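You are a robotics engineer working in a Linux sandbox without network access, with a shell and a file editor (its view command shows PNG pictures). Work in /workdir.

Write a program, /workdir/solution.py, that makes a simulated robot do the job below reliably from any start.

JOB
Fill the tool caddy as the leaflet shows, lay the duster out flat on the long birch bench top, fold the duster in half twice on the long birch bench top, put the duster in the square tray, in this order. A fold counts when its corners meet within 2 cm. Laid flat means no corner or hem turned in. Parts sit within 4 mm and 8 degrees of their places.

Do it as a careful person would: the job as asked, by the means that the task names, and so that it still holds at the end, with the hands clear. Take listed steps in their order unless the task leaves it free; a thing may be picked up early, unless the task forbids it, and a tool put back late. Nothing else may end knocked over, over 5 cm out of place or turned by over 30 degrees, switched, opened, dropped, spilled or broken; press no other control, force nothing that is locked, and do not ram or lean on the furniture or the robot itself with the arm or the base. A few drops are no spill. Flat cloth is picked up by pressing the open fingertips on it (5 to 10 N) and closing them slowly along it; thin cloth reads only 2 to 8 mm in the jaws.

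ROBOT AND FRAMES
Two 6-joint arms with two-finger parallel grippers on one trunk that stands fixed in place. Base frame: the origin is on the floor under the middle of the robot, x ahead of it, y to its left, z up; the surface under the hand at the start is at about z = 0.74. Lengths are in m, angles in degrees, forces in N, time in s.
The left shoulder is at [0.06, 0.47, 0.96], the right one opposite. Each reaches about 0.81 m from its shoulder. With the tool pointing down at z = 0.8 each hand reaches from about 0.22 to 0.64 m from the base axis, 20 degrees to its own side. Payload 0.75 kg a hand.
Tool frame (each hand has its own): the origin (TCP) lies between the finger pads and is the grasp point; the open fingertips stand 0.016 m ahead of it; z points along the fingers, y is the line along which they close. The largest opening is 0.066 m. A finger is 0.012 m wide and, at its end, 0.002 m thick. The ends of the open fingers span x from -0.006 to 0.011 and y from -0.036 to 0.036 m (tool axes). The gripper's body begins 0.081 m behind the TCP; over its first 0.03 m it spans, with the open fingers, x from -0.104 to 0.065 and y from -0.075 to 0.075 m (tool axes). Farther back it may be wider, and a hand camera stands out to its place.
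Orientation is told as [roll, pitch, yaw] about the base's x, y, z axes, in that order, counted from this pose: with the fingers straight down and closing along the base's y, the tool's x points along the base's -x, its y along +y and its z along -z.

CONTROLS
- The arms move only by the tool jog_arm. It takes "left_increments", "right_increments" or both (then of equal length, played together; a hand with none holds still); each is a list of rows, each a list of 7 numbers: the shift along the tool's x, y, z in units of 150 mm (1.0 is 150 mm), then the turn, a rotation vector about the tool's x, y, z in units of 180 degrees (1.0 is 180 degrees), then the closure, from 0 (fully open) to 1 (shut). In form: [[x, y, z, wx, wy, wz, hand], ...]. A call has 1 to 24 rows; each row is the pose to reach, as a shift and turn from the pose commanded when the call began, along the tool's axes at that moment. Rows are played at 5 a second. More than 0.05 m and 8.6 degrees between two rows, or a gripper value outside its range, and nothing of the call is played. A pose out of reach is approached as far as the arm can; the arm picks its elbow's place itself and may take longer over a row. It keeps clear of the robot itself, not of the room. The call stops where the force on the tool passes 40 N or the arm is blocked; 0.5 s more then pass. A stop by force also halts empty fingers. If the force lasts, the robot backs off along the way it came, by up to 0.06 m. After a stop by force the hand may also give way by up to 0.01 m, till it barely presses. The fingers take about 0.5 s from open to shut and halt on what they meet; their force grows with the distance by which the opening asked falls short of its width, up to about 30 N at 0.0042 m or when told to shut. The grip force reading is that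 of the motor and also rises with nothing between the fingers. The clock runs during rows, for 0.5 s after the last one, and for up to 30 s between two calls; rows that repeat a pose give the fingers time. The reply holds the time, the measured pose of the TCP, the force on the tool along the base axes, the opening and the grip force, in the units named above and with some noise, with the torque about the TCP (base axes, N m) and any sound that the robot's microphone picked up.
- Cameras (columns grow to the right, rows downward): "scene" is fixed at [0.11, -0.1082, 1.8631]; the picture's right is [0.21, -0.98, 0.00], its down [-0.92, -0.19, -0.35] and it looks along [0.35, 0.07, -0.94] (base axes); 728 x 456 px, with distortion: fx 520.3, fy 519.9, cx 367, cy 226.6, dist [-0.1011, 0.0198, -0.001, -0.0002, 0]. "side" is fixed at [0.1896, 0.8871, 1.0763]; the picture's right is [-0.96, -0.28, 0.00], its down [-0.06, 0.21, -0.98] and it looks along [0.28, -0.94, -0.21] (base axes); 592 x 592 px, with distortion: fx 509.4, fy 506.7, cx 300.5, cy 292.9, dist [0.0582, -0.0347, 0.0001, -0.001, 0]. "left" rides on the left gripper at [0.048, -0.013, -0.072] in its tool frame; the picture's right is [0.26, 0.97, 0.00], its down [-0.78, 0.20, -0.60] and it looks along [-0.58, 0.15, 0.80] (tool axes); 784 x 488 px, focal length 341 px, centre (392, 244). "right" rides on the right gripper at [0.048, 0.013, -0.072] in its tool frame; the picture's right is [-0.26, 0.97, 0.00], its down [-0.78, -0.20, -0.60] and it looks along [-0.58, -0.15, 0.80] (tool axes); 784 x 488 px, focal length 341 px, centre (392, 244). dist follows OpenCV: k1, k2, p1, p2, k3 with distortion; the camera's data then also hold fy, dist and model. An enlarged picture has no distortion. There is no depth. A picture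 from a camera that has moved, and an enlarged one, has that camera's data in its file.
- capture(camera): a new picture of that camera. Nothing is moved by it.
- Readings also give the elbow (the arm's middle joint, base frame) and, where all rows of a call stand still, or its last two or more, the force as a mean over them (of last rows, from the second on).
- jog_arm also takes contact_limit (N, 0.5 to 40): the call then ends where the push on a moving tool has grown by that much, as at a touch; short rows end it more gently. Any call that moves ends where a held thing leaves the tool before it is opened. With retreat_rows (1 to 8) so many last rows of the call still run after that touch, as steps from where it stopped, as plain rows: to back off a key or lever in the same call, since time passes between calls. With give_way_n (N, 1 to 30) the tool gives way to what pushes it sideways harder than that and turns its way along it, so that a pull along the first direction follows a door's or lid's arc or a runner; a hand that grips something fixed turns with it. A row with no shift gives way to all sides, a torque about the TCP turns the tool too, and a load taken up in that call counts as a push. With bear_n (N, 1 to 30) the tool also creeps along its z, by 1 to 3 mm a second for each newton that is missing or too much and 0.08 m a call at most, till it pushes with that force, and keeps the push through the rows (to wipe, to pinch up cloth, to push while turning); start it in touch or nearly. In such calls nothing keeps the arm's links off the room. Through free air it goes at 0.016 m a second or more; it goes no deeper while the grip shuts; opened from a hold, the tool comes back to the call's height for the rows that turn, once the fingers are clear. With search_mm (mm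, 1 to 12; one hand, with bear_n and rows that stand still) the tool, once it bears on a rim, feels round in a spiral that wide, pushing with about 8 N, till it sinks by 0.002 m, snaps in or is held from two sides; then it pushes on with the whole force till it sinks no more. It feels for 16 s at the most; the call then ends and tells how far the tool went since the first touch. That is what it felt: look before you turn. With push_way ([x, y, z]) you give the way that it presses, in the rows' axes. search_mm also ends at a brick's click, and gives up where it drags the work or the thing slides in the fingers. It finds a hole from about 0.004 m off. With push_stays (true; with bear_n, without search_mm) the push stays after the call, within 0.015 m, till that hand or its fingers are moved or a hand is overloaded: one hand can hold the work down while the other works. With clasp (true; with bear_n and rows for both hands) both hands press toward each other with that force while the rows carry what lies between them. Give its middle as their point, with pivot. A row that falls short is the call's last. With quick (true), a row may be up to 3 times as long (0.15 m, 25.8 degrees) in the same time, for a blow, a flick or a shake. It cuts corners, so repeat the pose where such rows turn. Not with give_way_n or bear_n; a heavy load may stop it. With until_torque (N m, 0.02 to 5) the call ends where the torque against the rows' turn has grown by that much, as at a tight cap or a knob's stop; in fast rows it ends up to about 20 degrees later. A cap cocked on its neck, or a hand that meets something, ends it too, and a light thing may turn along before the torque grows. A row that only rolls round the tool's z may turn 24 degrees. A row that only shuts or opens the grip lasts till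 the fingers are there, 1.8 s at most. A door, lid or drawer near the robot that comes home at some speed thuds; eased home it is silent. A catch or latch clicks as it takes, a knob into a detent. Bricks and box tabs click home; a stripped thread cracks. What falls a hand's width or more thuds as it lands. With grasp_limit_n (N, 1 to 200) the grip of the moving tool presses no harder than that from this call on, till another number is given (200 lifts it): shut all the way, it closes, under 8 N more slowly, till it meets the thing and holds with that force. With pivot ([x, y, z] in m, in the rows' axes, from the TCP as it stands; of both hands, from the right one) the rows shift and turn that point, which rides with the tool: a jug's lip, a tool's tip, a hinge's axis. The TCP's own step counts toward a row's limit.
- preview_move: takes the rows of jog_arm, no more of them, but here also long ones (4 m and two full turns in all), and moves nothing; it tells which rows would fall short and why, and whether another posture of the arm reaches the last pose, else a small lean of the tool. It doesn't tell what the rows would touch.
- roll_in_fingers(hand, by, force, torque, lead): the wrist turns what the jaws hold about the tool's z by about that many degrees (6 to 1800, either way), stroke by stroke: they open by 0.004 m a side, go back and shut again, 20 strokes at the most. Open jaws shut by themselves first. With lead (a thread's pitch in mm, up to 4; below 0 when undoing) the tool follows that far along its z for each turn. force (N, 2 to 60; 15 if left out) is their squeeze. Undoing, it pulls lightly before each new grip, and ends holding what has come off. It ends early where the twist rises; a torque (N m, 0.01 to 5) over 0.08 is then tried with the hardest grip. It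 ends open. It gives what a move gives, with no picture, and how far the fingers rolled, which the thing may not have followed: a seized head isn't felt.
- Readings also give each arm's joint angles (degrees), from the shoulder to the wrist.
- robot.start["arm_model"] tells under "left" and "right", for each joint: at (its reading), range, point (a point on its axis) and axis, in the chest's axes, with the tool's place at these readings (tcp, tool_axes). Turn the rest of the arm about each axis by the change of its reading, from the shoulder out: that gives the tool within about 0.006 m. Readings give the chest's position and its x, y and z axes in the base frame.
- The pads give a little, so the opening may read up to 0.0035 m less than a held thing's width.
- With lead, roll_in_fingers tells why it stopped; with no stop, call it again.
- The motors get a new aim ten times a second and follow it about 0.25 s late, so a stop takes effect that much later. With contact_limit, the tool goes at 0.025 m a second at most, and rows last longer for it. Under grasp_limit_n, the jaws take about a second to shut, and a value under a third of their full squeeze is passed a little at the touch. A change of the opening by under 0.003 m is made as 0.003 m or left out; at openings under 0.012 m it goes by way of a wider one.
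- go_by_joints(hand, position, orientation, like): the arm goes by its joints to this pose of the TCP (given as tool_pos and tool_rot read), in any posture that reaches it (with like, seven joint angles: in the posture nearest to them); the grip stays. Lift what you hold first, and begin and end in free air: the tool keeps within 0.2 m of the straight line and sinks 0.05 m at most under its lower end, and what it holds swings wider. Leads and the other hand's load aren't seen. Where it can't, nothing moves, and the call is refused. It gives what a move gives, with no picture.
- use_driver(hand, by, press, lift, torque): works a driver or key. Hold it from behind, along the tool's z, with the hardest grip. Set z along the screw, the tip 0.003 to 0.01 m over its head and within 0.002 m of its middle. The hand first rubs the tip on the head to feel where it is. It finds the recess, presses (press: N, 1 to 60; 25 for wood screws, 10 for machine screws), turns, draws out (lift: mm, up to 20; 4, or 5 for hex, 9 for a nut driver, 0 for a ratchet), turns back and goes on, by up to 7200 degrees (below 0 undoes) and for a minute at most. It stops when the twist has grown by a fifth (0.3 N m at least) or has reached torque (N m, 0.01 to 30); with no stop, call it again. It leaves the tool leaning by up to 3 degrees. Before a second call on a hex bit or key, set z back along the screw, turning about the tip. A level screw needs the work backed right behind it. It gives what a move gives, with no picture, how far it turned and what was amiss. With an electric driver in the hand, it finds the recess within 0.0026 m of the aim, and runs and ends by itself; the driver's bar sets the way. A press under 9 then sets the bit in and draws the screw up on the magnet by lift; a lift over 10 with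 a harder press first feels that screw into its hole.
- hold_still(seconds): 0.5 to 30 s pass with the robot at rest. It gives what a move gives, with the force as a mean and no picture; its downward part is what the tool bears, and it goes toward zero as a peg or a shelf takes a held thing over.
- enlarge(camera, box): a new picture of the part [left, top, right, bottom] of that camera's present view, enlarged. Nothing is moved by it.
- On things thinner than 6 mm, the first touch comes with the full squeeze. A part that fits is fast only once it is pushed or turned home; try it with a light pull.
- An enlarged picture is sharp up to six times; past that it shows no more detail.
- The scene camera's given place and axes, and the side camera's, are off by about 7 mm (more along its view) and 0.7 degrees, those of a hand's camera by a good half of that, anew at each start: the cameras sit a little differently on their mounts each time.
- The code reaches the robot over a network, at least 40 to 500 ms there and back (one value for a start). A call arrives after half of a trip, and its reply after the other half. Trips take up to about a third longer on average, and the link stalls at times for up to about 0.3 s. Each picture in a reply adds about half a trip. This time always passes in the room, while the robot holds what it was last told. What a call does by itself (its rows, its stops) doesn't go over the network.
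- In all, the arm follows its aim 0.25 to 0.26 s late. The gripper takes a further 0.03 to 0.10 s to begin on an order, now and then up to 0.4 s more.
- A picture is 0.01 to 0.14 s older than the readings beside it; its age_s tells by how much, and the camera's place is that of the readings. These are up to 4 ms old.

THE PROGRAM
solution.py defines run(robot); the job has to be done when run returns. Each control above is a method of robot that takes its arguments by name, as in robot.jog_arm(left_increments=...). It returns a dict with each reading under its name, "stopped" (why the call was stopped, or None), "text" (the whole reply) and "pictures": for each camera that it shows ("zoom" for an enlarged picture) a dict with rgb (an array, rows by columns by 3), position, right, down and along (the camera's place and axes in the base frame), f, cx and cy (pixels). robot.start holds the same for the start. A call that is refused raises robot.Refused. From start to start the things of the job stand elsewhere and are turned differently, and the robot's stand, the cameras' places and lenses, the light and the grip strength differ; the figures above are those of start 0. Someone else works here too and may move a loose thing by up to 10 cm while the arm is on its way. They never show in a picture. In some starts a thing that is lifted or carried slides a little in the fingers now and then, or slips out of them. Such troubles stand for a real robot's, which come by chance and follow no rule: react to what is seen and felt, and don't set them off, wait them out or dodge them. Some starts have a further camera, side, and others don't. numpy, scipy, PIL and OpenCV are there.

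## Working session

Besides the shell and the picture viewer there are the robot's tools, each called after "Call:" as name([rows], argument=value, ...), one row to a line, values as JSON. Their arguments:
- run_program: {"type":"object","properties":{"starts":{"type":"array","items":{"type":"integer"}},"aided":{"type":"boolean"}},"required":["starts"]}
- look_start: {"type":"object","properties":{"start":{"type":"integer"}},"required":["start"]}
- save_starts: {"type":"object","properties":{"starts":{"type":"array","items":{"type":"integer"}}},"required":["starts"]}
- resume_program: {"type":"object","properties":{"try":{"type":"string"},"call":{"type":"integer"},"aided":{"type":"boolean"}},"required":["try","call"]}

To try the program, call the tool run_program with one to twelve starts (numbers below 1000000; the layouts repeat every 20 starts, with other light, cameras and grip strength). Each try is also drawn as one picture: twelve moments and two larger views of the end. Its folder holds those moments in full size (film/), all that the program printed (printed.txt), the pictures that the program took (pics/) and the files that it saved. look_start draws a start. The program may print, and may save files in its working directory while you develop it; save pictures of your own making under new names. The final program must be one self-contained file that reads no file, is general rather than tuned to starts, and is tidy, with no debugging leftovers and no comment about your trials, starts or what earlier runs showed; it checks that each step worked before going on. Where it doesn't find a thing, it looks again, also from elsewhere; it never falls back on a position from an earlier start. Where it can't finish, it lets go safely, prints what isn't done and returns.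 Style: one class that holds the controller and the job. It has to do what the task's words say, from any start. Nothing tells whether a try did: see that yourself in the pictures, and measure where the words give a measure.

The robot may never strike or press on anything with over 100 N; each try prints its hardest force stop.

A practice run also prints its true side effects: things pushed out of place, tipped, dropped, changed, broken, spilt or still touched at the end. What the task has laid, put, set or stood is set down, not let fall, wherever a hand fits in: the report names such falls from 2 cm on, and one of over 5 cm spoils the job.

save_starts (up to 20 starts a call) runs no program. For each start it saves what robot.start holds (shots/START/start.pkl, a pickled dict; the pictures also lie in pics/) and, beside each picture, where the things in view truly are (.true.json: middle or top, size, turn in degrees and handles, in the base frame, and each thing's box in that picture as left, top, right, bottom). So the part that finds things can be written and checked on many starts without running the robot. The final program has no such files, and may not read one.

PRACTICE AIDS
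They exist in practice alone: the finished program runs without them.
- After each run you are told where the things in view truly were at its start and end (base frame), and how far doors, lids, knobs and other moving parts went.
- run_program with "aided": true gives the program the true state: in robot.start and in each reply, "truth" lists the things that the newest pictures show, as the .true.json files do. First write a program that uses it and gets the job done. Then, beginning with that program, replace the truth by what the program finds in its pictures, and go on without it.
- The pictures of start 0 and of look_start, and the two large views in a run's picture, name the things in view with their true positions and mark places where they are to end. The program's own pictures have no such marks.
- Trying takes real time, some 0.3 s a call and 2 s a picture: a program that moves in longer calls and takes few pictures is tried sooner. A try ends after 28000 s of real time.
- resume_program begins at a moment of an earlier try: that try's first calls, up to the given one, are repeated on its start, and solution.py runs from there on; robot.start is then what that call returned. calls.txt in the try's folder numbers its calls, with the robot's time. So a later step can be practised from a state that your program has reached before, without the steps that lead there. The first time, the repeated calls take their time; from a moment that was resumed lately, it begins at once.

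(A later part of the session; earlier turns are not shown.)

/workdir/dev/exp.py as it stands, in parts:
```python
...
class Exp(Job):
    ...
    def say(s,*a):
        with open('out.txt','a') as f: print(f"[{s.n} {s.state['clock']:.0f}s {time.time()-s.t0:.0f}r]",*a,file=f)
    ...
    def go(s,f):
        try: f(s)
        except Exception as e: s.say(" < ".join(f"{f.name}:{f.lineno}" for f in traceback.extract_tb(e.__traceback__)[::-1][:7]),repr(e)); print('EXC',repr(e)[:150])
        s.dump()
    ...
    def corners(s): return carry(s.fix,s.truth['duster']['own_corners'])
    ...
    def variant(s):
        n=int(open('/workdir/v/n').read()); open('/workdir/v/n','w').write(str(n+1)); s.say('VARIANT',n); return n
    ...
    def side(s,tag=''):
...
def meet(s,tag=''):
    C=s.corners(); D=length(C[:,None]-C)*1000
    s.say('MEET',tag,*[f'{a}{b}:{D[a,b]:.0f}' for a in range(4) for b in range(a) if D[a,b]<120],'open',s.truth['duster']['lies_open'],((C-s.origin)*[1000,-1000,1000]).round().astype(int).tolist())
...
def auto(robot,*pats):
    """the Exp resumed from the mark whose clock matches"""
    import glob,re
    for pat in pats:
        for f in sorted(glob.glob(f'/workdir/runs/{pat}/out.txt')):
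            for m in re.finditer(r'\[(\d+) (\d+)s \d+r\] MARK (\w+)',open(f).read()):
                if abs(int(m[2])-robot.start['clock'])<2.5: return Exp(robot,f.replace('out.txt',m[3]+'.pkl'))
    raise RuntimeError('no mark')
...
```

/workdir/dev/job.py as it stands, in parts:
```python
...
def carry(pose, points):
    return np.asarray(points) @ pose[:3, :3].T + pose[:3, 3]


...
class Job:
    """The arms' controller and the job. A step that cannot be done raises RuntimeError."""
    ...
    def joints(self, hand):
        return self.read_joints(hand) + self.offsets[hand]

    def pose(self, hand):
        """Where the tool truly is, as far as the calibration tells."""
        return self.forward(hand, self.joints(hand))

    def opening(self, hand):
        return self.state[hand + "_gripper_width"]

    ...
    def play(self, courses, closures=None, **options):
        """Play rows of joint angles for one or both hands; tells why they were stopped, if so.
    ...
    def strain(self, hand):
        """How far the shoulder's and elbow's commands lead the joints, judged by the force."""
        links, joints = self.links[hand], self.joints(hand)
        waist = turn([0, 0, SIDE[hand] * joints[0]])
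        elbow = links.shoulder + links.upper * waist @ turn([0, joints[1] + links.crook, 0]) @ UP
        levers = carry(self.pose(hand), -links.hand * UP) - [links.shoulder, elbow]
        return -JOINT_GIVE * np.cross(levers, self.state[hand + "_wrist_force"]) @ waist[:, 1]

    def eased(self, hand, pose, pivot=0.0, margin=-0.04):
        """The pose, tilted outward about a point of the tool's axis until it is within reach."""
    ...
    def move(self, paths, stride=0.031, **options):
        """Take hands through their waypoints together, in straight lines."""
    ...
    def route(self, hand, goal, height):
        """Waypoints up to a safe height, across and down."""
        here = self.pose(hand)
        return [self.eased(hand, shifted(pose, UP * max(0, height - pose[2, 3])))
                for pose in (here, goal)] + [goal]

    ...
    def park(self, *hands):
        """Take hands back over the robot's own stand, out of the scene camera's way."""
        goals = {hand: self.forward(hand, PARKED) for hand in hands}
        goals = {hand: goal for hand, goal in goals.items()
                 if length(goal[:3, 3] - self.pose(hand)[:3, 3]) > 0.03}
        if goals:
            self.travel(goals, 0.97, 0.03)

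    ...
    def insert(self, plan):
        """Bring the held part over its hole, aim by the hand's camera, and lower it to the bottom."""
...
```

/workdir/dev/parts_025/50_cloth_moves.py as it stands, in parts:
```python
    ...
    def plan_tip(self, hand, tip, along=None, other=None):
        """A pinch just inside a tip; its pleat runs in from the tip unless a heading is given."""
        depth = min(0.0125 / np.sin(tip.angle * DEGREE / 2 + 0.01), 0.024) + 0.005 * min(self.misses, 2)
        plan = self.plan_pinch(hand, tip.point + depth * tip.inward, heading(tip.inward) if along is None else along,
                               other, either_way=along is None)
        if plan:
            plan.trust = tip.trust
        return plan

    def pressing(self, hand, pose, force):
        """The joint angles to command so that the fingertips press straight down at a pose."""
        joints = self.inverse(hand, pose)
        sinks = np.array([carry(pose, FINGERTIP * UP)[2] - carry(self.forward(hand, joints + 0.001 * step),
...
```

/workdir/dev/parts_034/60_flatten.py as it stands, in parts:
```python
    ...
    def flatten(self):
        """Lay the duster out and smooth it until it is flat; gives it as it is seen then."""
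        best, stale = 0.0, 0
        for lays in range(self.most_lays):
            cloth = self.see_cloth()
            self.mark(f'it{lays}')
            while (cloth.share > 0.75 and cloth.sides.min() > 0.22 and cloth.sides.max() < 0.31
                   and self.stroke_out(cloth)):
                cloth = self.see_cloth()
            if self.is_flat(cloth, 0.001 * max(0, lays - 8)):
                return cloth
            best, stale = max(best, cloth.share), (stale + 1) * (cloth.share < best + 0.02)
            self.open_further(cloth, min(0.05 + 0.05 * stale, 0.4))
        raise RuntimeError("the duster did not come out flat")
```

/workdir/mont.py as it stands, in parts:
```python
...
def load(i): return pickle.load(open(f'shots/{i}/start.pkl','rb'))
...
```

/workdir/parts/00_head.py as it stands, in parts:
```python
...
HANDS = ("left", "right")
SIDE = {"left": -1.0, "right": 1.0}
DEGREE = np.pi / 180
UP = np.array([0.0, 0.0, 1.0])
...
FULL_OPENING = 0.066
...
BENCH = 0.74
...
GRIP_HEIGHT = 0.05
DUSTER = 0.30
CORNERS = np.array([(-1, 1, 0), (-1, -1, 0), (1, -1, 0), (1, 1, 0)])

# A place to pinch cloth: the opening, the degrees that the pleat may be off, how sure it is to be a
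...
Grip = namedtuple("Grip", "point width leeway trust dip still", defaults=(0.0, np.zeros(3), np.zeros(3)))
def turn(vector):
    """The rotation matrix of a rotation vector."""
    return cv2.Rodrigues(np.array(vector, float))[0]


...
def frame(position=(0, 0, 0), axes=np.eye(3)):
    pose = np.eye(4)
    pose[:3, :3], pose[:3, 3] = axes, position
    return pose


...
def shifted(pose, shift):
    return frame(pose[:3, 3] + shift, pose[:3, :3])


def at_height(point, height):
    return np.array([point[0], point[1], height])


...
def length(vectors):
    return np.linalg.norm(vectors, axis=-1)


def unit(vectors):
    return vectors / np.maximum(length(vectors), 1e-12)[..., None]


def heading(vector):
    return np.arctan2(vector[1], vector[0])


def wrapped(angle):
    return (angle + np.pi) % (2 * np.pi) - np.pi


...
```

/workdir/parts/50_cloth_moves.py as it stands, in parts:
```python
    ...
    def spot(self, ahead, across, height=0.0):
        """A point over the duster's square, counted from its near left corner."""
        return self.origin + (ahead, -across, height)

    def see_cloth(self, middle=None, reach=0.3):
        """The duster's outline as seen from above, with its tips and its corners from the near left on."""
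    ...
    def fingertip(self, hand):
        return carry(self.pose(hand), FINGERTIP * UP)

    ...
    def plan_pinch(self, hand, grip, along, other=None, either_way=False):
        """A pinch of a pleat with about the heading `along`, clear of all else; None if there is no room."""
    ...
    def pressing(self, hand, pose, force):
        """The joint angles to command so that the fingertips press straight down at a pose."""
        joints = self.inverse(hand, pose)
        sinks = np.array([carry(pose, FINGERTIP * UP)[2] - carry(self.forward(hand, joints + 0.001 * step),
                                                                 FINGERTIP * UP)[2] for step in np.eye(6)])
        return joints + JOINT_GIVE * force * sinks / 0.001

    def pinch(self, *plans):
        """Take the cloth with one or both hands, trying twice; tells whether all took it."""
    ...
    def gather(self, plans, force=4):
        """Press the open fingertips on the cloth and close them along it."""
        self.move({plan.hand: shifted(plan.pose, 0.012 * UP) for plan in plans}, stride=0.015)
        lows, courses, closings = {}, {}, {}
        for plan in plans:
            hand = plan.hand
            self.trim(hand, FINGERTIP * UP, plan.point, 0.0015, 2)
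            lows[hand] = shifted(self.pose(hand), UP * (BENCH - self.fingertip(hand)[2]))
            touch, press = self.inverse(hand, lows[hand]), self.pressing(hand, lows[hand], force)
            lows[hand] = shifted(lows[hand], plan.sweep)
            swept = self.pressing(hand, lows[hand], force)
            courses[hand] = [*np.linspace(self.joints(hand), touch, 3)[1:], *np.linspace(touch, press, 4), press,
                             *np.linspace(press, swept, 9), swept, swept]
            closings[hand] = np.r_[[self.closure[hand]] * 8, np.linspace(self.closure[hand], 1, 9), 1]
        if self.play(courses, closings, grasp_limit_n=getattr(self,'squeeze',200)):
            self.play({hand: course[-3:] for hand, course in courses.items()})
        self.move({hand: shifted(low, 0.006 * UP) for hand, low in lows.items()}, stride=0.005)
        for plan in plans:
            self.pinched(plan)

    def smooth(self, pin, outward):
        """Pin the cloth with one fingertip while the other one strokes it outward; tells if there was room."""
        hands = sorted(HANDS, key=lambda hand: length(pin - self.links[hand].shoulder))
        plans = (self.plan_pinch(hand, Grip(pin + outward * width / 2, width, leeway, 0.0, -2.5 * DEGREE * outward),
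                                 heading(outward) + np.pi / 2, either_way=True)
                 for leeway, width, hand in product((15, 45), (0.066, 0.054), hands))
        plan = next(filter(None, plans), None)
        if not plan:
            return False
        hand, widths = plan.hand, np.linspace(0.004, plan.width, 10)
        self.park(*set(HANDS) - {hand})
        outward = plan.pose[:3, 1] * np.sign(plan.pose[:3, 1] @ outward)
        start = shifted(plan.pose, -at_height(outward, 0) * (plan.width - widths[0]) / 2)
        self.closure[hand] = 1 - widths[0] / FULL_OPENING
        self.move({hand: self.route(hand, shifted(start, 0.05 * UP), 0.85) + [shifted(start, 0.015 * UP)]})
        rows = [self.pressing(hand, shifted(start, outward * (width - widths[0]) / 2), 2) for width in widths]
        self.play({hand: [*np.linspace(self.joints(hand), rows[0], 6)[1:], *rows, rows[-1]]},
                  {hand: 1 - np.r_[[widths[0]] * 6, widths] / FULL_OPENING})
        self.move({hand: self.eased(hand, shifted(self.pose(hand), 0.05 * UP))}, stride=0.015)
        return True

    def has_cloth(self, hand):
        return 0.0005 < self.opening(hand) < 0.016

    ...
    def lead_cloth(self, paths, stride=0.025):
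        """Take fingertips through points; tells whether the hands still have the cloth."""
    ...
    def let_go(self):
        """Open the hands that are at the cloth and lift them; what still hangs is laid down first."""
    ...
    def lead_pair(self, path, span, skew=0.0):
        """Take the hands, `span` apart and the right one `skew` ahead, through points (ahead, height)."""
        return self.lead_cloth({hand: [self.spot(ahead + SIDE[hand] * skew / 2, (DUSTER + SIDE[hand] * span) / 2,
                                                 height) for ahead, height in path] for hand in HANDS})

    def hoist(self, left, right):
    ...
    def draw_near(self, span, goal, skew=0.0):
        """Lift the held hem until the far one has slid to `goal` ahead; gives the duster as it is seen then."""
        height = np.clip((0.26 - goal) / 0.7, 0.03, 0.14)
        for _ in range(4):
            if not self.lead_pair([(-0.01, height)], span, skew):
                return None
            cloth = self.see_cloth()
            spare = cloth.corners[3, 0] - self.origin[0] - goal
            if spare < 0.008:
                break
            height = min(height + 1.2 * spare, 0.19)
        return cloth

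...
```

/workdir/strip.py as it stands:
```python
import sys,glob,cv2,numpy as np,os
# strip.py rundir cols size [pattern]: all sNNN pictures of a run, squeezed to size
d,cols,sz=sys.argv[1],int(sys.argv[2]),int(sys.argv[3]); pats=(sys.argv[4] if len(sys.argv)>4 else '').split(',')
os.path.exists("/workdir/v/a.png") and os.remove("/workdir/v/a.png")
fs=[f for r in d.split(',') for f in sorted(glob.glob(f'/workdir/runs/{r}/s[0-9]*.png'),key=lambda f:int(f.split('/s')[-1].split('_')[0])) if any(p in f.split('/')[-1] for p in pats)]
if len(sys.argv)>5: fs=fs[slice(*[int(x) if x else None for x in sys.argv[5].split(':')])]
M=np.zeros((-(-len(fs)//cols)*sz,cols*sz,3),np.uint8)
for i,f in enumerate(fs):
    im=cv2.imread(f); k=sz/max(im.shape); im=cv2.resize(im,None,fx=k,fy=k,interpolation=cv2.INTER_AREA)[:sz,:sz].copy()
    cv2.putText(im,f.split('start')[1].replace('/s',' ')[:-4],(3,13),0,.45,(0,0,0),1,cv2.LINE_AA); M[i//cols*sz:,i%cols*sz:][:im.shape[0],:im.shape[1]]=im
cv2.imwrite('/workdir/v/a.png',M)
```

View /workdir/v/a.png

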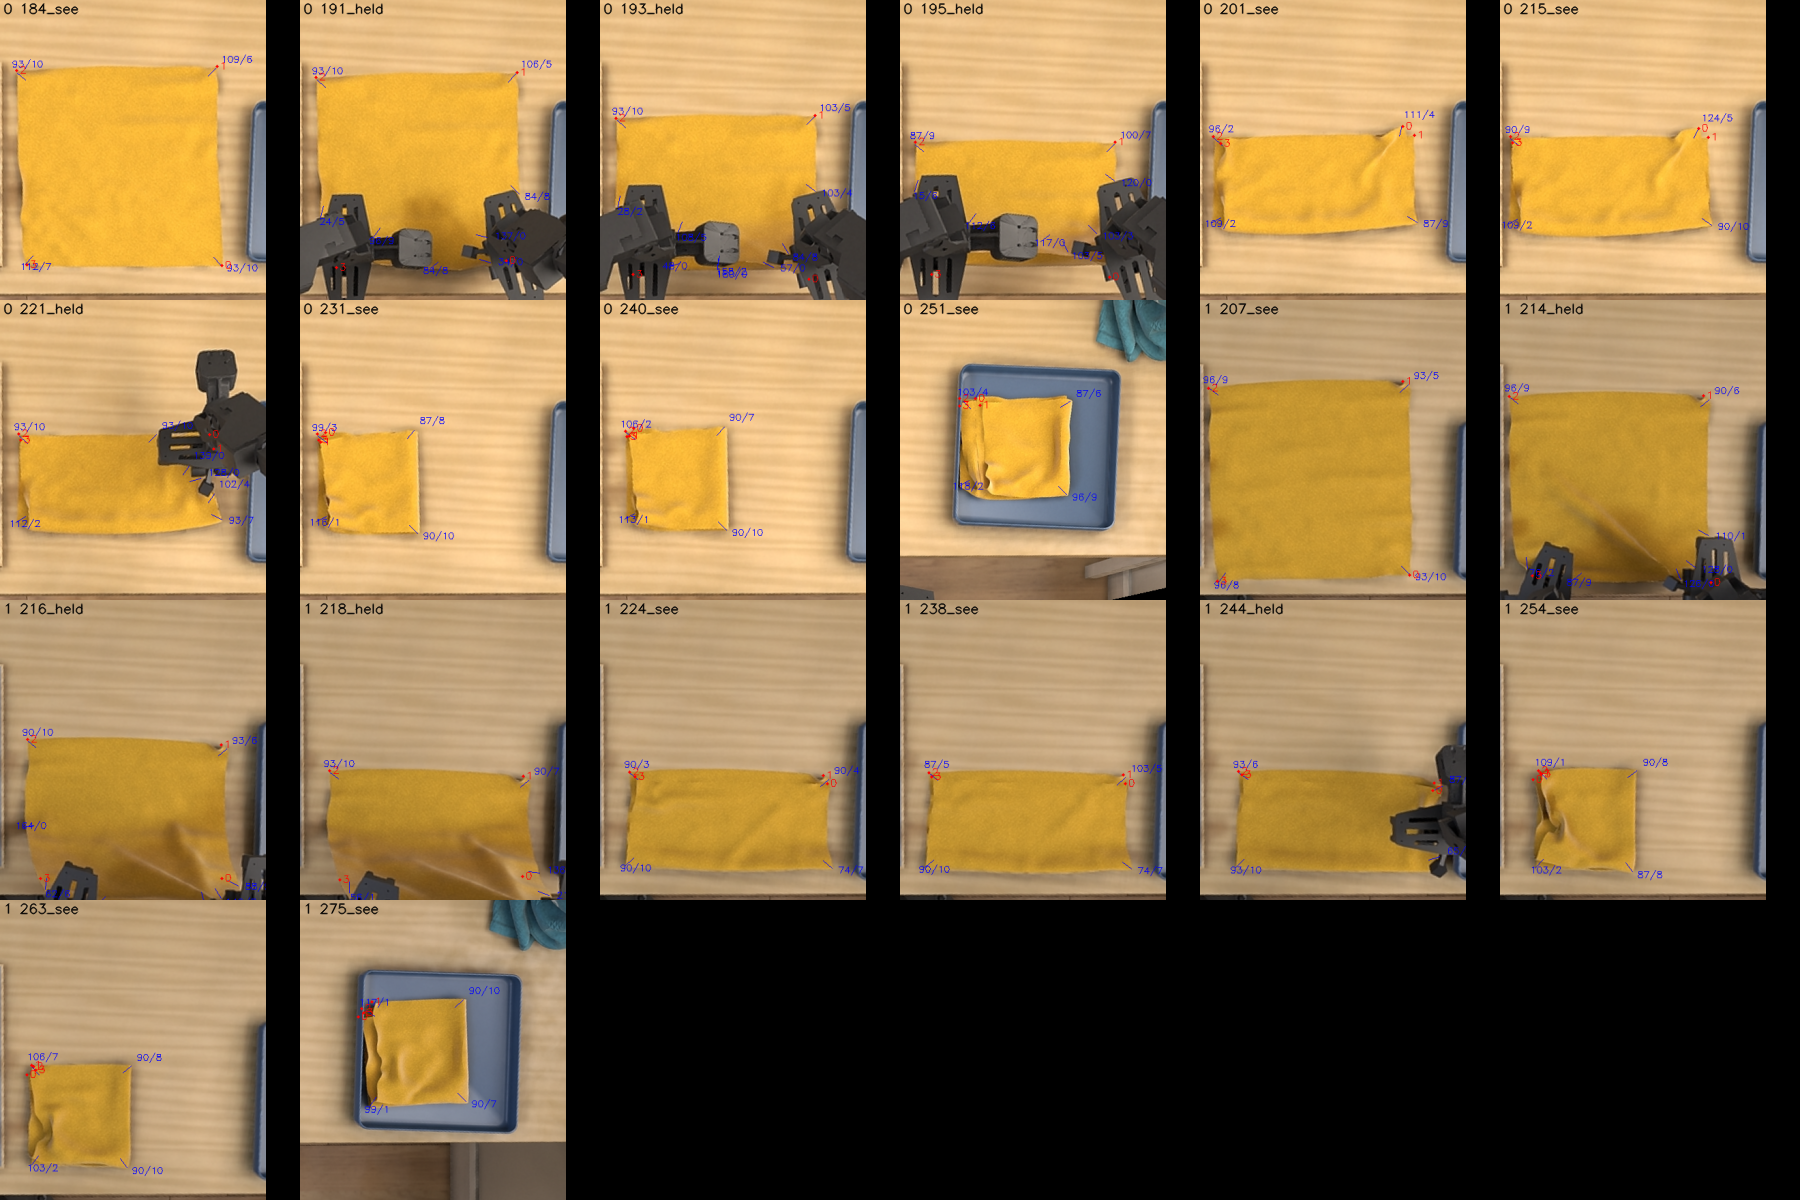

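```bash
cd /workdir && cp -r parts dev/parts_047 && python - <<'E'
import re
p='parts/50_cloth_moves.py'; s=open(p).read()
s=s.replace('''    def has_cloth(self, hand):''','''    def slide(self, cloth, shift, swing=0.0):
        """Press both fingertips on the duster near its leading edge, and draw and turn it on the bench."""
        way = unit(shift)
        point = cloth.middle + way * (((cloth.outline - cloth.middle) @ way).max() - 0.045)
        hands = sorted(HANDS, key=lambda hand: length(point - self.links[hand].shoulder))
        plans = (self.plan_pinch(hand, Grip(point, 0.06, 30), heading(way), either_way=True) for hand in hands)
        plan = next(filter(None, plans), None)
        if plan:
            hand, lever = plan.hand, plan.pose[:3, 3] - at_height(cloth.middle, BENCH)
            poses = [frame(plan.pose[:3, 3] + part * shift + turn(part * swing * UP) @ lever - lever,
                           turn(part * swing * UP) @ plan.pose[:3, :3])
                     for part in np.linspace(0, 1, 4 + int(length(shift) / 0.008))]
            self.rub(hand, poses, [plan.width] * len(poses))

    def rub(self, hand, poses, widths):
        """Press the fingertips lightly on the cloth, take them through poses and openings, and lift them."""
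        self.park(*set(HANDS) - {hand})
        self.closure[hand] = 1 - widths[0] / FULL_OPENING
        self.move({hand: self.route(hand, shifted(poses[0], 0.05 * UP), 0.85) + [shifted(poses[0], 0.015 * UP)]})
        rows = [self.pressing(hand, pose, 2) for pose in poses]
        self.play({hand: [*np.linspace(self.joints(hand), rows[0], 6)[1:], *rows, rows[-1]]},
                  {hand: 1 - np.r_[[widths[0]] * 5, widths, widths[-1]] / FULL_OPENING})
        self.move({hand: self.eased(hand, shifted(self.pose(hand), 0.05 * UP))}, stride=0.015)

    def has_cloth(self, hand):''')
a=s.index("        if not plan:\n            return False\n        hand, widths"); b=s.index("    def slide(")
s=s[:a]+'''        if plan:
            widths = np.linspace(0.004, plan.width, 10)
            outward = at_height(plan.pose[:3, 1], 0) * np.sign(plan.pose[:3, 1] @ outward)
            self.rub(plan.hand, [shifted(plan.pose, outward * (width - plan.width) / 2) for width in widths], widths)
        return plan is not None

'''+s[b:]
s=s.replace('''        """Take the hands, `span` apart and the right one `skew` ahead, through points (ahead, height)."""
        return self.lead_cloth({hand: [self.spot(ahead + SIDE[hand] * skew / 2, (DUSTER + SIDE[hand] * span) / 2,
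                                                 height) for ahead, height in path] for hand in HANDS})
''','''        """Take the hands through points (ahead, height), the right one `skew` farther along the cloth."""
        onward = [unit(np.array([max(0.0, 0.14 - height), 0, -height])) for _, height in path]
        return self.lead_cloth({hand: [self.spot(ahead, (DUSTER + SIDE[hand] * span) / 2, height)
                                       + SIDE[hand] * skew / 2 * way for (ahead, height), way in zip(path, onward)]
                                for hand in HANDS})
''')
s=s.replace('''            spare = cloth.corners[3, 0] - self.origin[0] - goal
            if spare < 0.008:
                break
            height = min(height + 1.2 * spare, 0.19)
''','''            right, left = cloth.corners[2:, 0] - self.origin[0] - goal
            if left < 0.008 and right < 0.015:
                break
            height = min(height + 0.6 * (left + right), 0.19)
            skew = np.clip(skew + left - right, -0.04, 0.04)
''')
s=s.replace("grasp_limit_n=getattr(self,'squeeze',200)","grasp_limit_n=25")
open(p,'w').write(s)
p='parts/60_flatten.py'; s=open(p).read()
s=s.replace("self.most_lays","MOST_LAYS"); open(p,'w').write(s)
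p='parts/00_head.py'; s=open(p).read()
s=s.replace("DUSTER = 0.30\n","DUSTER = 0.30\nMOST_LAYS = 12\n"); open(p,'w').write(s)
E
python build.py; grep -h MARK runs/04[56]*/out.txt runs/03[67]*/out.txt
cat > solution.py <<'E'
import sys; sys.path.insert(0,'/workdir/dev')
from exp import *
def shifts(s,tag,C0,way):
    d=(s.corners()-C0)@way*1000; s.say('SH',tag,d.round().astype(int),'rel',(d-d.min()).round().astype(int),'w',round(s.opening('right')*1000,1))
def trial(s,lip,width,dip,still):
    c=s.see_cloth()
    start,end=c.corners[[0,3]].mean(0),c.corners[1:3].mean(0); on=unit(end-start)
    s.say('SH trial',lip,width,dip,still,(c.sides*1000).round()); s.meet('before')
    plan=s.plan_pinch("right",Grip(end+(lip-width/2)*on,width,15,0.,dip*DEGREE*on,-still*on),heading(on)+np.pi/2,either_way=True)
    C0=s.corners()
    if s.pinch(plan):
        shifts(s,'held',C0,on); s.hand('right','held')
        p=at_height(s.fingertip('right'),BENCH)
        s.lead_cloth({'right':[p+.01*on+.06*UP]},.02); shifts(s,'lift',C0,on); s.side('lift')
        s.lead_cloth({'right':[p+.05*on+.07*UP,p+.09*on+.014*UP]},.02); shifts(s,'down',C0,on); s.hand('right','down')
    s.let_go(); c2=s.see_cloth(); shifts(s,'free',C0,on); C0=s.corners()
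    s.slide(c2,at_height(c.middle-c2.middle,0),wrapped(c.yaw-c2.yaw)); c3=s.see_cloth(); shifts(s,'slid',C0,on); s.say('SH err',(c3.middle-c.middle)*1000,np.degrees([c.yaw,c2.yaw,c3.yaw]))
def main(s):
    s.sides=True
    V=[(.008,.03,3,1),(.008,.024,3,1),(.01,.034,7,1),(.008,.038,7,1)]
    k=s.variant()
    for v in V[k%4:]+V[:k%4]: trial(s,*v)
def run(robot): auto(robot,'045_*','046_*','037_*','036_*').go(main)
E
echo 0 > v/n
```

```text
1588 lines
[215 526s 124r] MARK f1
[240 593s 233r] MARK f2
[251 622s 288r] MARK end
[238 670s 185r] MARK f1
[263 739s 316r] MARK f2
[275 772s 381r] MARK end
[211 509s 78r] MARK f1
[237 584s 178r] MARK f2
[256 624s 255r] MARK end
[167 478s 115r] MARK f1
[191 546s 198r] MARK f2
[211 593s 296r] MARK end
```

Call:
resume_program(try="runs/045_start0", call=240, aided=true)

```text
start 0: the program ran to its end; ended at 770 s after 83 calls; force stops 0; side effects: none; picture: runs/048_start0/film.png
truly, at the start (base frame, m): parts tube middle [0.394, 0.044, 0.783], turned 16.0 degrees; parts tube middle [0.456, 0.061, 0.783], turned 40.0 degrees; parts tube middle [0.456, 0.205, 0.783], turned 17.0 degrees; parts tube middle [0.387, 0.169, 0.783], turned -112.0 degrees; gear oil dropper middle [0.342, 0.16, 0.789], turned -168.0 degrees; round pin punch middle [0.43, 0.13, 0.791], turned -90.0 degrees; duster middle [0.494, -0.188, 0.756], its own corners [[0.578, -0.139, 0.741], [0.59, -0.223, 0.748], [0.405, -0.196, 0.741], [0.432, -0.128, 0.741]], 27% lying open; long birch bench top top [0.67, -0.16, 0.74], turned -90.0 degrees; square tray top [0.413, -0.469, 0.744], turned -93.0 degrees; tool caddy middle [0.535, 0.13, 0.766], turned -90.0 degrees; caddy board middle [0.45, 0.13, 0.744], turned -90.0 degrees
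truly, at the end (base frame, m): parts tube middle [0.393, 0.045, 0.783], turned 15.0 degrees; parts tube middle [0.456, 0.061, 0.783], turned 43.0 degrees; parts tube middle [0.456, 0.206, 0.783], turned 17.0 degrees; parts tube middle [0.387, 0.17, 0.783], turned -112.0 degrees; gear oil dropper middle [0.342, 0.161, 0.789], turned -168.0 degrees; round pin punch middle [0.43, 0.131, 0.791], turned -90.0 degrees; duster middle [0.443, -0.139, 0.744], its own corners [[0.509, -0.074, 0.746], [0.494, -0.089, 0.752], [0.516, -0.056, 0.741], [0.507, -0.058, 0.751]], 27% lying open; long birch bench top top [0.67, -0.16, 0.74], turned -90.0 degrees; square tray top [0.413, -0.469, 0.744], turned -93.0 degrees
```

```bash
cd /workdir; d=$(ls -d runs/* | tail -1); echo $d; grep -E "SH|MEET|Error|STOP" $d/out.txt | cut -c1-150; python strip.py $(basename $d) 8 230
```

```text
runs/048_start0
[241 593s 1r] SH trial 0.008 0.03 3 1 [150. 154. 149. 151.]
[241 593s 1r] MEET before 10:15 20:13 21:14 30:17 31:5 32:12 open 0.26 [[210, 20, 3], [199, 15, 12], [206, 8, 1], [198, 11, 10]]
[247 608s 36r] SH held [ 2  5 -1 -1] rel [3 6 0 0] w 1.8
[249 610s 45r] SH lift [26 28 21 21] rel [5 7 0 0] w 1.8
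[251 613s 57r] SH down [69 78 63 64] rel [ 6 15  0  1] w 1.8
[256 621s 70r] SH free [68 76 62 64] rel [ 6 14  0  2] w 23.8
[261 637s 97r] SH slid [-55 -56 -55 -57] rel [2 1 2 0] w 59.8
[261 637s 97r] SH err [ 4.1 -6.5 -0. ] [ 0.  13.   1.1]
[262 637s 98r] SH trial 0.008 0.024 3 1 [160. 153. 154. 149.]
[262 637s 98r] MEET before 10:8 20:19 21:24 30:18 31:17 32:14 open 0.26 [[211, 33, 6], [205, 34, 11], [215, 15, 1], [205, 17, 11]]
[267 652s 130r] SH held [ 1  3 -1 -2] rel [3 5 1 0] w 1.6
[269 654s 139r] SH lift [28 29 24 24] rel [4 5 0 0] w 1.6
[271 657s 151r] SH down [75 77 71 72] rel [4 6 0 1] w 1.6
[276 665s 165r] SH free [75 76 71 71] rel [4 5 0 0] w 23.6
[281 681s 195r] SH slid [-65 -65 -64 -64] rel [0 0 1 1] w 59.6
[281 681s 195r] SH err [ 3.2 -8.5 -0. ] [1.2 7.8 0. ]
[282 681s 195r] SH trial 0.01 0.034 7 1 [163. 154. 158. 149.]
[282 681s 195r] MEET before 10:9 20:22 21:28 30:20 31:21 32:14 open 0.27 [[213, 43, 6], [206, 45, 11], [218, 22, 1], [208, 24, 11]]
[288 696s 225r] SH held [2 5 3 2] rel [0 3 1 0] w 4.4
[290 698s 233r] SH lift [25 28 27 26] rel [0 3 2 1] w 1.6
[292 701s 245r] SH down [68 72 69 69] rel [0 4 1 1] w 1.6
[297 709s 261r] SH free [67 71 69 69] rel [0 4 2 2] w 23.6
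[302 726s 293r] SH slid [-61 -62 -61 -62] rel [1 0 1 0] w 59.6
[302 726s 293r] SH err [ 4.1 -6.8 -0. ] [0.  2.1 0. ]
[303 726s 294r] SH trial 0.008 0.038 7 1 [163. 151. 161. 151.]
[303 726s 294r] MEET before 10:11 20:21 21:30 30:19 31:24 32:13 open 0.28 [[217, 49, 6], [209, 54, 12], [223, 30, 1], [214, 31, 11]]
[309 741s 329r] SH held [-8  1 -7 -7] rel [0 9 1 1] w 1.6
[311 743s 337r] SH lift [13 22 14 14] rel [0 9 1 1] w 1.6
[313 745s 348r] SH down [62 73 62 63] rel [ 0 11  0  1] w 1.6
[318 754s 362r] SH free [62 72 62 63] rel [ 0 10  0  1] w 23.6
[323 770s 395r] SH slid [-58 -58 -57 -57] rel [0 0 1 1] w 59.6
[323 770s 395r] SH err [ 4.  -8.9  0. ] [0.  0.4 0. ]
```

View /workdir/v/a.png

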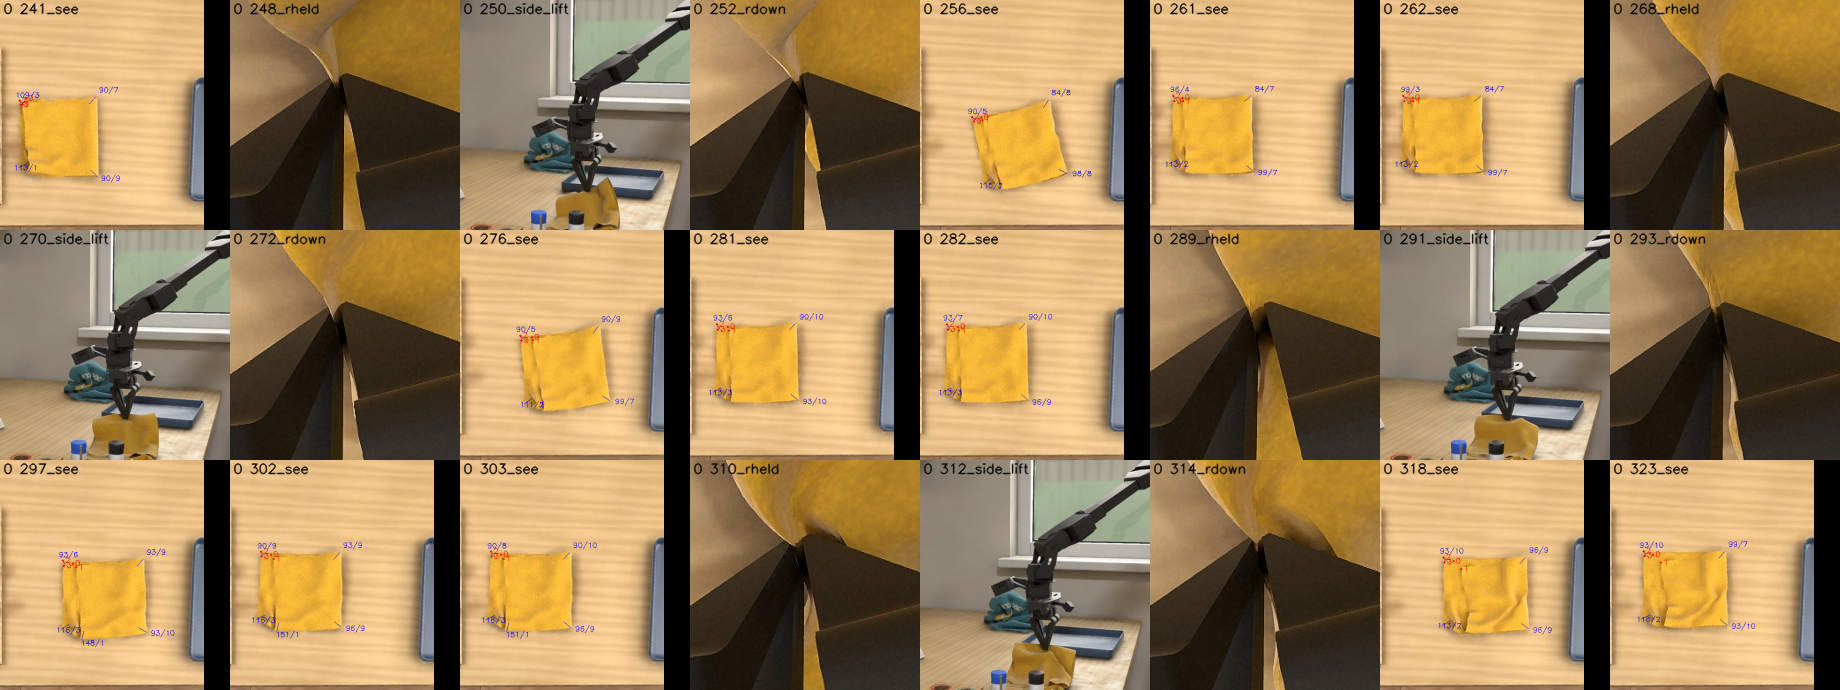

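```bash
cd /workdir && grep -E "plan|hover|held|rings|over|lowered|STOP" runs/018_start48/out.txt | cut -c1-190 | sed -n 8,48p; cat brief.py
```

```text
[71 128s 115r] hover blue tube 0.64 [ -0.2  -2.    0.4 -13.6  -0.   -0. ]
[92 165s 142r] plan blue tube True ('left', np.float64(0.6))
[96 171s 147r] hover blue tube 0.58 [1.6 0.5 0.  0.  0.  0. ]
[107 186s 161r] held blue tube 0.5 [ -1.6  -0.6  -0.1 -18.7  22.1   1.1]
[107 186s 161r] rings [10 21 22  0 36] [-0.   0.4  0.4]
[107 186s 161r] over foot [-2.9 -0.7 35.8] est-true [ 1.  -1.  -0.2] tilt 1.6 1 yaw -69.0 F [-0.3, 0.2, 3.8]
[116 195s 171r] lowered 23.2 foot [ 2.  -1.3 23.2] est-true [ 0.9 -0.5  0.2] tilt 0.3 0 yaw -72.0 F [1.7, 0.2, 8.5]
[119 198s 174r] held blue tube 0.48 [  0.4  -0.6  -0.9 -14.1   5.8   3.2]
[119 198s 174r] rings [11 22 21  0 36] [ 0.4 -0.   0.3]
[119 198s 174r] over foot [-0.4 -0.2 36. ] est-true [ 1.  -0.1  0. ] tilt 0.7 1 yaw -72.0 F [13.2, -9.8, -2.3]
[122 201s 178r] lowered 31.4 foot [-0.3 -1.4 31.4] est-true [ 0.9 -1.  -0.6] tilt 0.7 1 yaw -72.0 F [-2.8, 2.3, 0.9]
[125 203s 181r] held blue tube 0.48 [-0.  -0.1  0.1 -3.2  1.4  4.1]
[125 203s 181r] rings [ 6 22 21  0 36] [0.2 0.  0.3]
[125 203s 181r] over foot [ 1.1  1.2 33.9] est-true [ 1.2 -0.9 -0.1] tilt 0.3 1 yaw -72.0 F [0.6, 0.5, -4.7]
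[129 208s 184r] lowered 31.0 foot [ 1.1 -0.6 31. ] est-true [ 0.7 -0.7  0. ] tilt 0.6 2 yaw -72.0 F [-7.2, 5.8, 0.7]
[132 209s 186r] held blue tube 0.47 [-0.1  0.4 -0.   1.2 -2.4 10.3]
[132 209s 186r] rings [ 8 22 21  0 36] [0.3 0.  0.2]
[132 209s 186r] over foot [ 1.   1.4 33. ] est-true [ 1.1 -0.6  0. ] tilt 0.1 1 yaw -72.0 F [-1.5, 0.8, -5.1]
[136 214s 190r] lowered 29.4 foot [ 0.1 -1.  29.4] est-true [ 1.2 -0.3 -0.6] tilt 1.2 2 yaw -72.0 F [-0.3, -0.6, 0.1]
[139 216s 192r] held blue tube 0.48 [ 0.4 -0.6  0.2 -1.8  0.8  5. ]
[139 216s 192r] rings [ 9 22 19  0 36] [0.1 0.1 0.4]
[139 216s 192r] over foot [-0.1 -2.2 36.2] est-true [ 0.8 -0.2 -0.8] tilt 0.2 1 yaw -73.0 F [-1.2, 1.3, -3.3]
[141 218s 194r] lowered 36.4 foot [ 2.4 -1.6 36.4] est-true [ 0.8 -0.9 -0.6] tilt 1.0 2 yaw -73.0 F [-2.6, 2.2, -0.1]
[144 220s 196r] held blue tube 0.47 [ 0.4  0.6  0.2  1.2 -2.5  5.3]
[144 220s 196r] rings [ 8 21 21  0 36] [ 0.6 -0.1  0.6]
[144 220s 196r] over foot [ 0.2  1.9 32.2] est-true [ 0.4 -0.2 -0.8] tilt 0.3 1 yaw -73.0 F [-2.4, 2.3, -2.2]
[147 224s 199r] lowered 32.5 foot [ 2.8 -1.4 32.5] est-true [ 0.7 -0.9  0.5] tilt 0.9 2 yaw -73.0 F [-4.1, 2.7, 1.4]
[158 243s 214r] plan blue tube True ('left', np.float64(0.6))
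[160 248s 218r] hover blue tube 0.58 [1.6 0.3 0.1 0.  0.  0. ]
[171 264s 228r] held blue tube 0.5 [  0.   -0.4   0.5 -17.4  18.3   3.9]
[171 264s 228r] rings [ 9 21 22  0 36] [0.2 0.  0.3]
[171 264s 228r] over foot [-1.6 -1.5 33.7] est-true [ 1.3 -0.8 -0.3] tilt 1.4 1 yaw -74.0 F [-2.7, 1.5, 2.2]
[184 277s 240r] lowered -0.5 foot [-0.6 -0.4 -0.5] est-true [ 1.  -0.9 -0.5] tilt 1.3 0 yaw -74.0 F [1.8, -0.7, 3.1]
[188 286s 246r] plan black tube True ('left', np.float64(0.2))
[192 293s 251r] hover black tube 0.52 [ 0.8 -1.  -0.   0.   0.   0. ]
[204 309s 262r] held black tube 0.38 [ 0.8 -0.5  0.3  5.8  2.4  0.6]
[204 309s 262r] rings [ 1  4 23 17 36] [ 0.1 -0.2  0.1]
[204 309s 262r] over foot [ 0.5 -0.8 36. ] est-true [ 0.8  0.2 -1. ] tilt 0.5 1 yaw 61.0 F [-1.2, 0.9, 2.6]
[215 321s 271r] lowered -0.5 foot [ 0.5 -0.3 -0.5] est-true [ 0.5 -0.5 -0.5] tilt 0.3 1 yaw 60.0 F [3.3, -1.4, 5.6]
[219 330s 277r] plan yellow tube True ('left', np.float64(0.1))
[223 337s 281r] hover yellow tube 0.65 [ 0.  -0.7 -0.   0.   0.   0. ]
import sys,glob,re
for d in sorted(glob.glob(f'/workdir/runs/{sys.argv[1]}_*')):
    L=open(d+'/out.txt').read().splitlines(); print('==',d.split('/')[-1],L[-1][:22])
    hov=[l.split('hover ')[1].split(' [')[0].split()[-1] for l in L if '] hover' in l]; held=[l.split('held ')[1].split(' [')[0].split()[-1] for l in L if '] held' in l]
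    print('hover',*hov,'\nheld',*held,'\nlowered',*[l.split('lowered ')[1].split()[0] for l in L if '] lowered' in l])
    err=[max(abs(float(x)) for x in re.search(r'est-true \[(.*?)\]',l).group(1).split()) for l in L if '] over' in l]; print('err',*err)
    for l in L:
        if any(k in l for k in('STOP','LOST','False','None','Error','Refused','board')): print(l[:200])
    print([l for l in L if 'survey' in l][-1])
```

```bash
cd /workdir && cat > /tmp/lw.py <<'E'
import sys,pickle; sys.path.insert(0,'/workdir/dev')
from exp import *
class R: pass
d=sys.argv[1]; log,_,keep=pickle.load(open(f'/workdir/runs/{d}/log.pkl','rb'))
s=Job.__new__(Job); vars(s).update(keep); h=sys.argv[2]
prev=None
for i in range(int(sys.argv[3]),int(sys.argv[4])):
    c,kw,r=log[i-1]
    if 'left_tool_pos' not in r: continue
    s.state=r; P=s.pose(h); rows=kw.get(h+'_increments')
    cmd=(P[:3,:3]@np.array(rows[-1][:3])*150) if rows else None
    tip=carry(P,.05*UP)*1000
    print(i,c[:4],len(rows or []),'cmd',cmd,'moved',None if prev is None else tip-prev,'z',round(tip[2]-759,1),'strain',np.degrees(s.strain(h)),'F',r[h+'_wrist_force'],r['stopped'] or '')
    prev=tip
E
python /tmp/lw.py 018_start48 left 105 148
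```

```text
105 jog_ 20 cmd [229.3 100.7  58.6] moved None z 55.8 strain [0.6 0.3] F [0.6, -0.8, 2.6] 
106 jog_ 4 cmd [ -3.1  -1.4 -14.6] moved [ -2.8   0.3 -14.2] z 41.6 strain [0.9 0.4] F [-0.3, 0.2, 3.8] 
108 jog_ 3 cmd [ 1.6  0.4 -5.9] moved [ 1.2  0.8 -7.1] z 34.5 strain [0.5 0.4] F [2.6, -0.3, 2.5] 
109 jog_ 1 cmd [ 0.9 -0.  -0.5] moved [ 1.1  0.6 -0.9] z 33.6 strain [0.4 0.3] F [2.0, -0.4, 2.1] 
110 jog_ 1 cmd [ 0.3 -0.4 -0.5] moved [ 0.4 -1.2  0. ] z 33.7 strain [0.5 0.2] F [0.1, 0.8, 2.0] 
111 jog_ 1 cmd [ 0.1  0.4 -0.5] moved [-1.4  0.8 -3.3] z 30.4 strain [0.4 0.4] F [2.4, -1.9, 1.9] 
112 jog_ 1 cmd [ 0.8 -0.1 -0.5] moved [-0.2  0.6 -0.6] z 29.7 strain [ 0.7 -0.1] F [-7.5, 6.5, 2.2] 
113 jog_ 1 cmd [ 0.9 -0.5 -0.5] moved [ 0.3 -0.2 -0.5] z 29.2 strain [ 0.7 -0.3] F [-9.2, 7.0, 1.7] 
114 jog_ 2 cmd [ 0.8 -0.4 -3. ] moved [ 3.2 -1.9  0.5] z 29.6 strain [1.2 0.8] F [2.1, -0.7, 5.6] 
115 jog_ 2 cmd [-1.   0.7 -3. ] moved [ 0.  -0.2  0.1] z 29.7 strain [ 1.2 -0. ] F [-9.4, 8.1, 4.2] 
116 jog_ 2 cmd [-1.   0.8 -3. ] moved [ 0.   0.  -0.3] z 29.4 strain [1.9 1.1] F [1.7, 0.2, 8.5] 
117 jog_ 4 cmd [ 6.4 -5.  40.6] moved [ 2.5 -1.4 10.8] z 40.3 strain [-1.1 -0.5] F [1.3, -0.6, -4.7] 
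118 jog_ 1 cmd [-5.4  6.1 -2.3] moved [-4.   2.9  2.9] z 43.2 strain [-1.   0.4] F [13.2, -9.8, -2.3] 
120 jog_ 3 cmd [ 0.3  0.1 -6. ] moved [ 0.8 -0.5 -0.8] z 42.4 strain [-0.9  0.2] F [10.5, -8.0, -2.3] 
121 jog_ 2 cmd [-0.2  0.4 -5.5] moved [-0.1 -1.3 -0.3] z 42.1 strain [-0.3  0.3] F [6.7, -5.3, -0.2] 
122 jog_ 2 cmd [-0.1  1.1 -5.3] moved [-0.6  0.6 -3.3] z 38.8 strain [ 0.3 -0. ] F [-2.8, 2.3, 0.9] 
123 jog_ 1 cmd [ 0.1 -0.1  2.6] moved [-1.3  2.3 -1.1] z 37.8 strain [-0.2  0. ] F [1.6, -1.1, -0.6] 
124 jog_ 1 cmd [ 0.1 -5.3 13.8] moved [2.5 0.3 3.3] z 41.1 strain [-1.1 -0.6] F [0.6, 0.5, -4.7] 
126 jog_ 2 cmd [-0.6 -0.7 -4.9] moved [ 0.6 -3.4  1.9] z 43.0 strain [-0.9  0.2] F [10.4, -6.6, -2.3] 
127 jog_ 3 cmd [-1.   1.2 -5.7] moved [-3.1 -0.1 -5. ] z 38.0 strain [-0.8  0.3] F [10.0, -7.4, -2.0] 
128 jog_ 2 cmd [ 0.8  1.3 -3.3] moved [ 0.8  2.  -0.5] z 37.4 strain [-0.  -0.5] F [-6.6, 5.0, -1.0] 
129 jog_ 2 cmd [ 0.3  0.1 -3.1] moved [ 1.6 -0.4  1. ] z 38.4 strain [ 0.4 -0.3] F [-7.2, 5.8, 0.7] 
130 jog_ 1 cmd [ 0.7 -0.5  4.2] moved [0.1 0.  1.2] z 39.6 strain [-0.  -0.5] F [-7.5, 6.4, -1.2] 
131 jog_ 1 cmd [ 4.   5.1 11.5] moved [-0.2  1.8  0.5] z 40.2 strain [-1.1 -0.7] F [-1.5, 0.8, -5.1] 
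133 jog_ 2 cmd [-0.5 -0.8 -4.5] moved [ 2.1 -2.2  1.5] z 41.7 strain [-0.8  0.3] F [10.2, -8.1, -1.9] 
134 jog_ 2 cmd [-1.8  0.5 -5.1] moved [-1.9  1.4 -2.5] z 39.2 strain [-0.4 -0.2] F [0.9, -1.0, -1.8] 
135 jog_ 2 cmd [-0.7 -0.3 -3.9] moved [ 0.7 -0.2 -0.7] z 38.5 strain [-0.2  0.4] F [7.2, -4.3, 0.2] 
136 jog_ 2 cmd [-1.1 -0.2 -3.5] moved [-1.8 -1.2 -1.6] z 36.9 strain [0. 0.] F [-0.3, -0.6, 0.1] 
137 jog_ 1 cmd [ 2.2 -1.4 11.7] moved [-0.6  0.4  1.5] z 38.4 strain [-0.7 -0. ] F [5.3, -4.3, -2.5] 
138 jog_ 1 cmd [-2.5 -5.   6.9] moved [ 0.4 -1.3  5. ] z 43.5 strain [-0.7 -0.5] F [-1.2, 1.3, -3.3] 
140 jog_ 3 cmd [ 0.1  1.1 -6.1] moved [ 2.3 -1.4  1.6] z 45.1 strain [-0.4  0. ] F [4.0, -2.3, -1.1] 
141 jog_ 3 cmd [-1.3  2.  -6.7] moved [-0.1  1.8 -1.2] z 43.9 strain [ 0.1 -0.1] F [-2.6, 2.2, -0.1] 
142 jog_ 1 cmd [ -1.5   1.3 -11.7] moved [-0.6  0.7 -5.1] z 38.8 strain [0.5 0.3] F [1.3, -0.9, 2.3] 
143 jog_ 1 cmd [ 5.2  2.  17. ] moved [-1.5  2.7  0.6] z 39.3 strain [-0.4 -0.4] F [-2.4, 2.3, -2.2] 
145 jog_ 2 cmd [-0.1 -1.  -4.1] moved [ 2.  -1.4  1.1] z 40.4 strain [-0.1 -0.1] F [-0.3, -0.2, -0.5] 
146 jog_ 2 cmd [-1.3 -0.3 -4.5] moved [-0.7 -2.5  0.9] z 41.3 strain [0.3 0.2] F [0.6, -1.1, 1.3] 
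147 jog_ 2 cmd [-0.8  1.2 -4.9] moved [ 1.2  0.8 -1.3] z 40.0 strain [ 0.4 -0. ] F [-4.1, 2.7, 1.4] 
```

```bash
cd /workdir && cat > /tmp/jump.py <<'E'
import sys,pickle,glob; sys.path.insert(0,'/workdir/dev')
from exp import *
for f in sorted(glob.glob('/workdir/runs/*/log.pkl')):
    try: log=pickle.load(open(f,'rb'))[0]
    except Exception as e: continue
    last={}; out=[]; near={}
    for i,e in enumerate(log):
        try: c,kw,r=e
        except: continue
        if not isinstance(r,dict): continue
        if 'left_tool_pos' in r:
            hs=np.array([r['left_tool_pos'],r['right_tool_pos']])
            for k,(p,j) in last.items(): near[k]=min(near.get(k,9),length(hs-p).min())
        T=r.get('truth') or []
        tubes=[t for t in T if t['name']=='parts tube']; n=0
        for t in T:
            k=t['name']
            if k=='parts tube':
                if len(tubes)<4: continue
                k+=str(n); n+=1
            if 'centre' not in t and 'top' not in t: continue
            p=np.array(t.get('centre',t.get('top')),float)
            if p.shape!=(3,): continue
            if k in last and length(p-last[k][0])>.012 and near.get(k,9)>(.2 if k=='duster' else .05): out.append(f"{k}@{last[k][1]}-{i}:{length(p-last[k][0])*1000:.0f}/n{near.get(k,9)*1000:.0f}")
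            last[k]=(p,i); near[k]=9
            if 'left_tool_pos' in r: near[k]=length(hs-p).min()
    if out: print(f.split('/')[-2],*out[:5])
E
python /tmp/jump.py 2>&1 | tail -30; python brief.py 018 2>&1 | grep -E "==|hover|False"
```

```text
011_start15 duster@68-69:234/n211
014_start40 parts tube2@45-46:170/n177 parts tube1@69-70:138/n143 parts tube0@99-100:223/n226 parts tube3@124-125:136/n141 gear oil dropper@152-153:182/n188
014_start43 parts tube2@44-45:229/n234 parts tube1@75-76:218/n222 parts tube2@90-91:43/n180 parts tube0@105-106:192/n199 parts tube3@132-133:147/n153
014_start47 parts tube2@45-46:177/n181 parts tube1@75-76:212/n216 parts tube0@105-106:165/n173 parts tube3@131-132:191/n192 gear oil dropper@157-158:127/n125
017_start43 parts tube2@62-63:117/n119 parts tube2@101-102:111/n113
019_start0 duster@61-62:111/n216 duster@62-63:281/n217
019_start9 square tray@62-63:12/n172
022_start19 duster@140-141:89/n209
022_start9 duster@140-141:178/n211 duster@141-142:262/n203
024_start13 duster@11-12:221/n374
025_start14 square tray@90-91:13/n92
025_start19 duster@127-128:294/n204
025_start4 duster@78-79:176/n201
026_start13 duster@7-8:79/n241
027_start13 duster@8-9:71/n240
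028_start13 duster@8-9:95/n240
029_start4 duster@79-80:131/n206 duster@80-81:271/n206
034_start0 duster@190-191:54/n224 duster@192-193:29/n204
034_start1 duster@174-175:170/n322 duster@213-214:66/n226
034_start13 duster@147-148:42/n214 duster@149-150:26/n209 parts tube1@161-162:68/n57 parts tube1@172-173:35/n102 parts tube1@173-174:81/n136
034_start4 duster@99-100:228/n368 duster@120-121:60/n218 duster@122-123:31/n205
036_start0 duster@9-10:50/n220 duster@11-12:28/n207
037_start13 duster@7-8:43/n211 duster@9-10:26/n207
038_start0 duster@17-18:50/n222 duster@19-20:34/n207
041_start13 duster@7-8:325/n379
042_start0 duster@7-8:75/n213
043_start13 duster@8-9:60/n207 parts tube1@45-46:65/n65 parts tube1@61-62:23/n97 parts tube1@62-63:235/n97
045_start0 duster@7-8:57/n212
046_start1 duster@7-8:69/n223 duster@9-10:35/n203
047_start4 duster@7-8:63/n207
== 018_start43 [246 439s 332r] MARK f
hover 0.36 0.53 0.54 0.63 0.44 0.39 
== 018_start46 [273 510s 405r] MARK f
hover 0.66 0.17 0.23 0.31 0.5 0.51 0.62 0.5 0.51 
[64 135s 122r] plan blue tube False ('right', np.float64(4.8))
[72 153s 137r] plan blue tube False ('right', np.float64(4.8))
[79 170s 152r] plan blue tube False ('right', np.float64(4.8))
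== 018_start48 [311 459s 369r] MARK f
hover 0.6 0.64 0.58 0.58 0.52 0.65 0.5 0.47 
[68 118s 109r] plan blue tube False ('right', np.float64(5.1))
== 018_start51 [211 380s 303r] MARK f
hover 0.52 0.45 0.54 0.66 0.5 0.51 
== 018_start56 [232 355s 297r] MARK f
hover 0.58 0.52 0.42 0.49 0.62 0.55 0.5 
[92 150s 139r] plan black tube False ('right', np.float64(5.6))
== 018_start58 [220 342s 282r] MARK f
hover 0.53 0.53 0.51 0.65 0.46 0.37 
```

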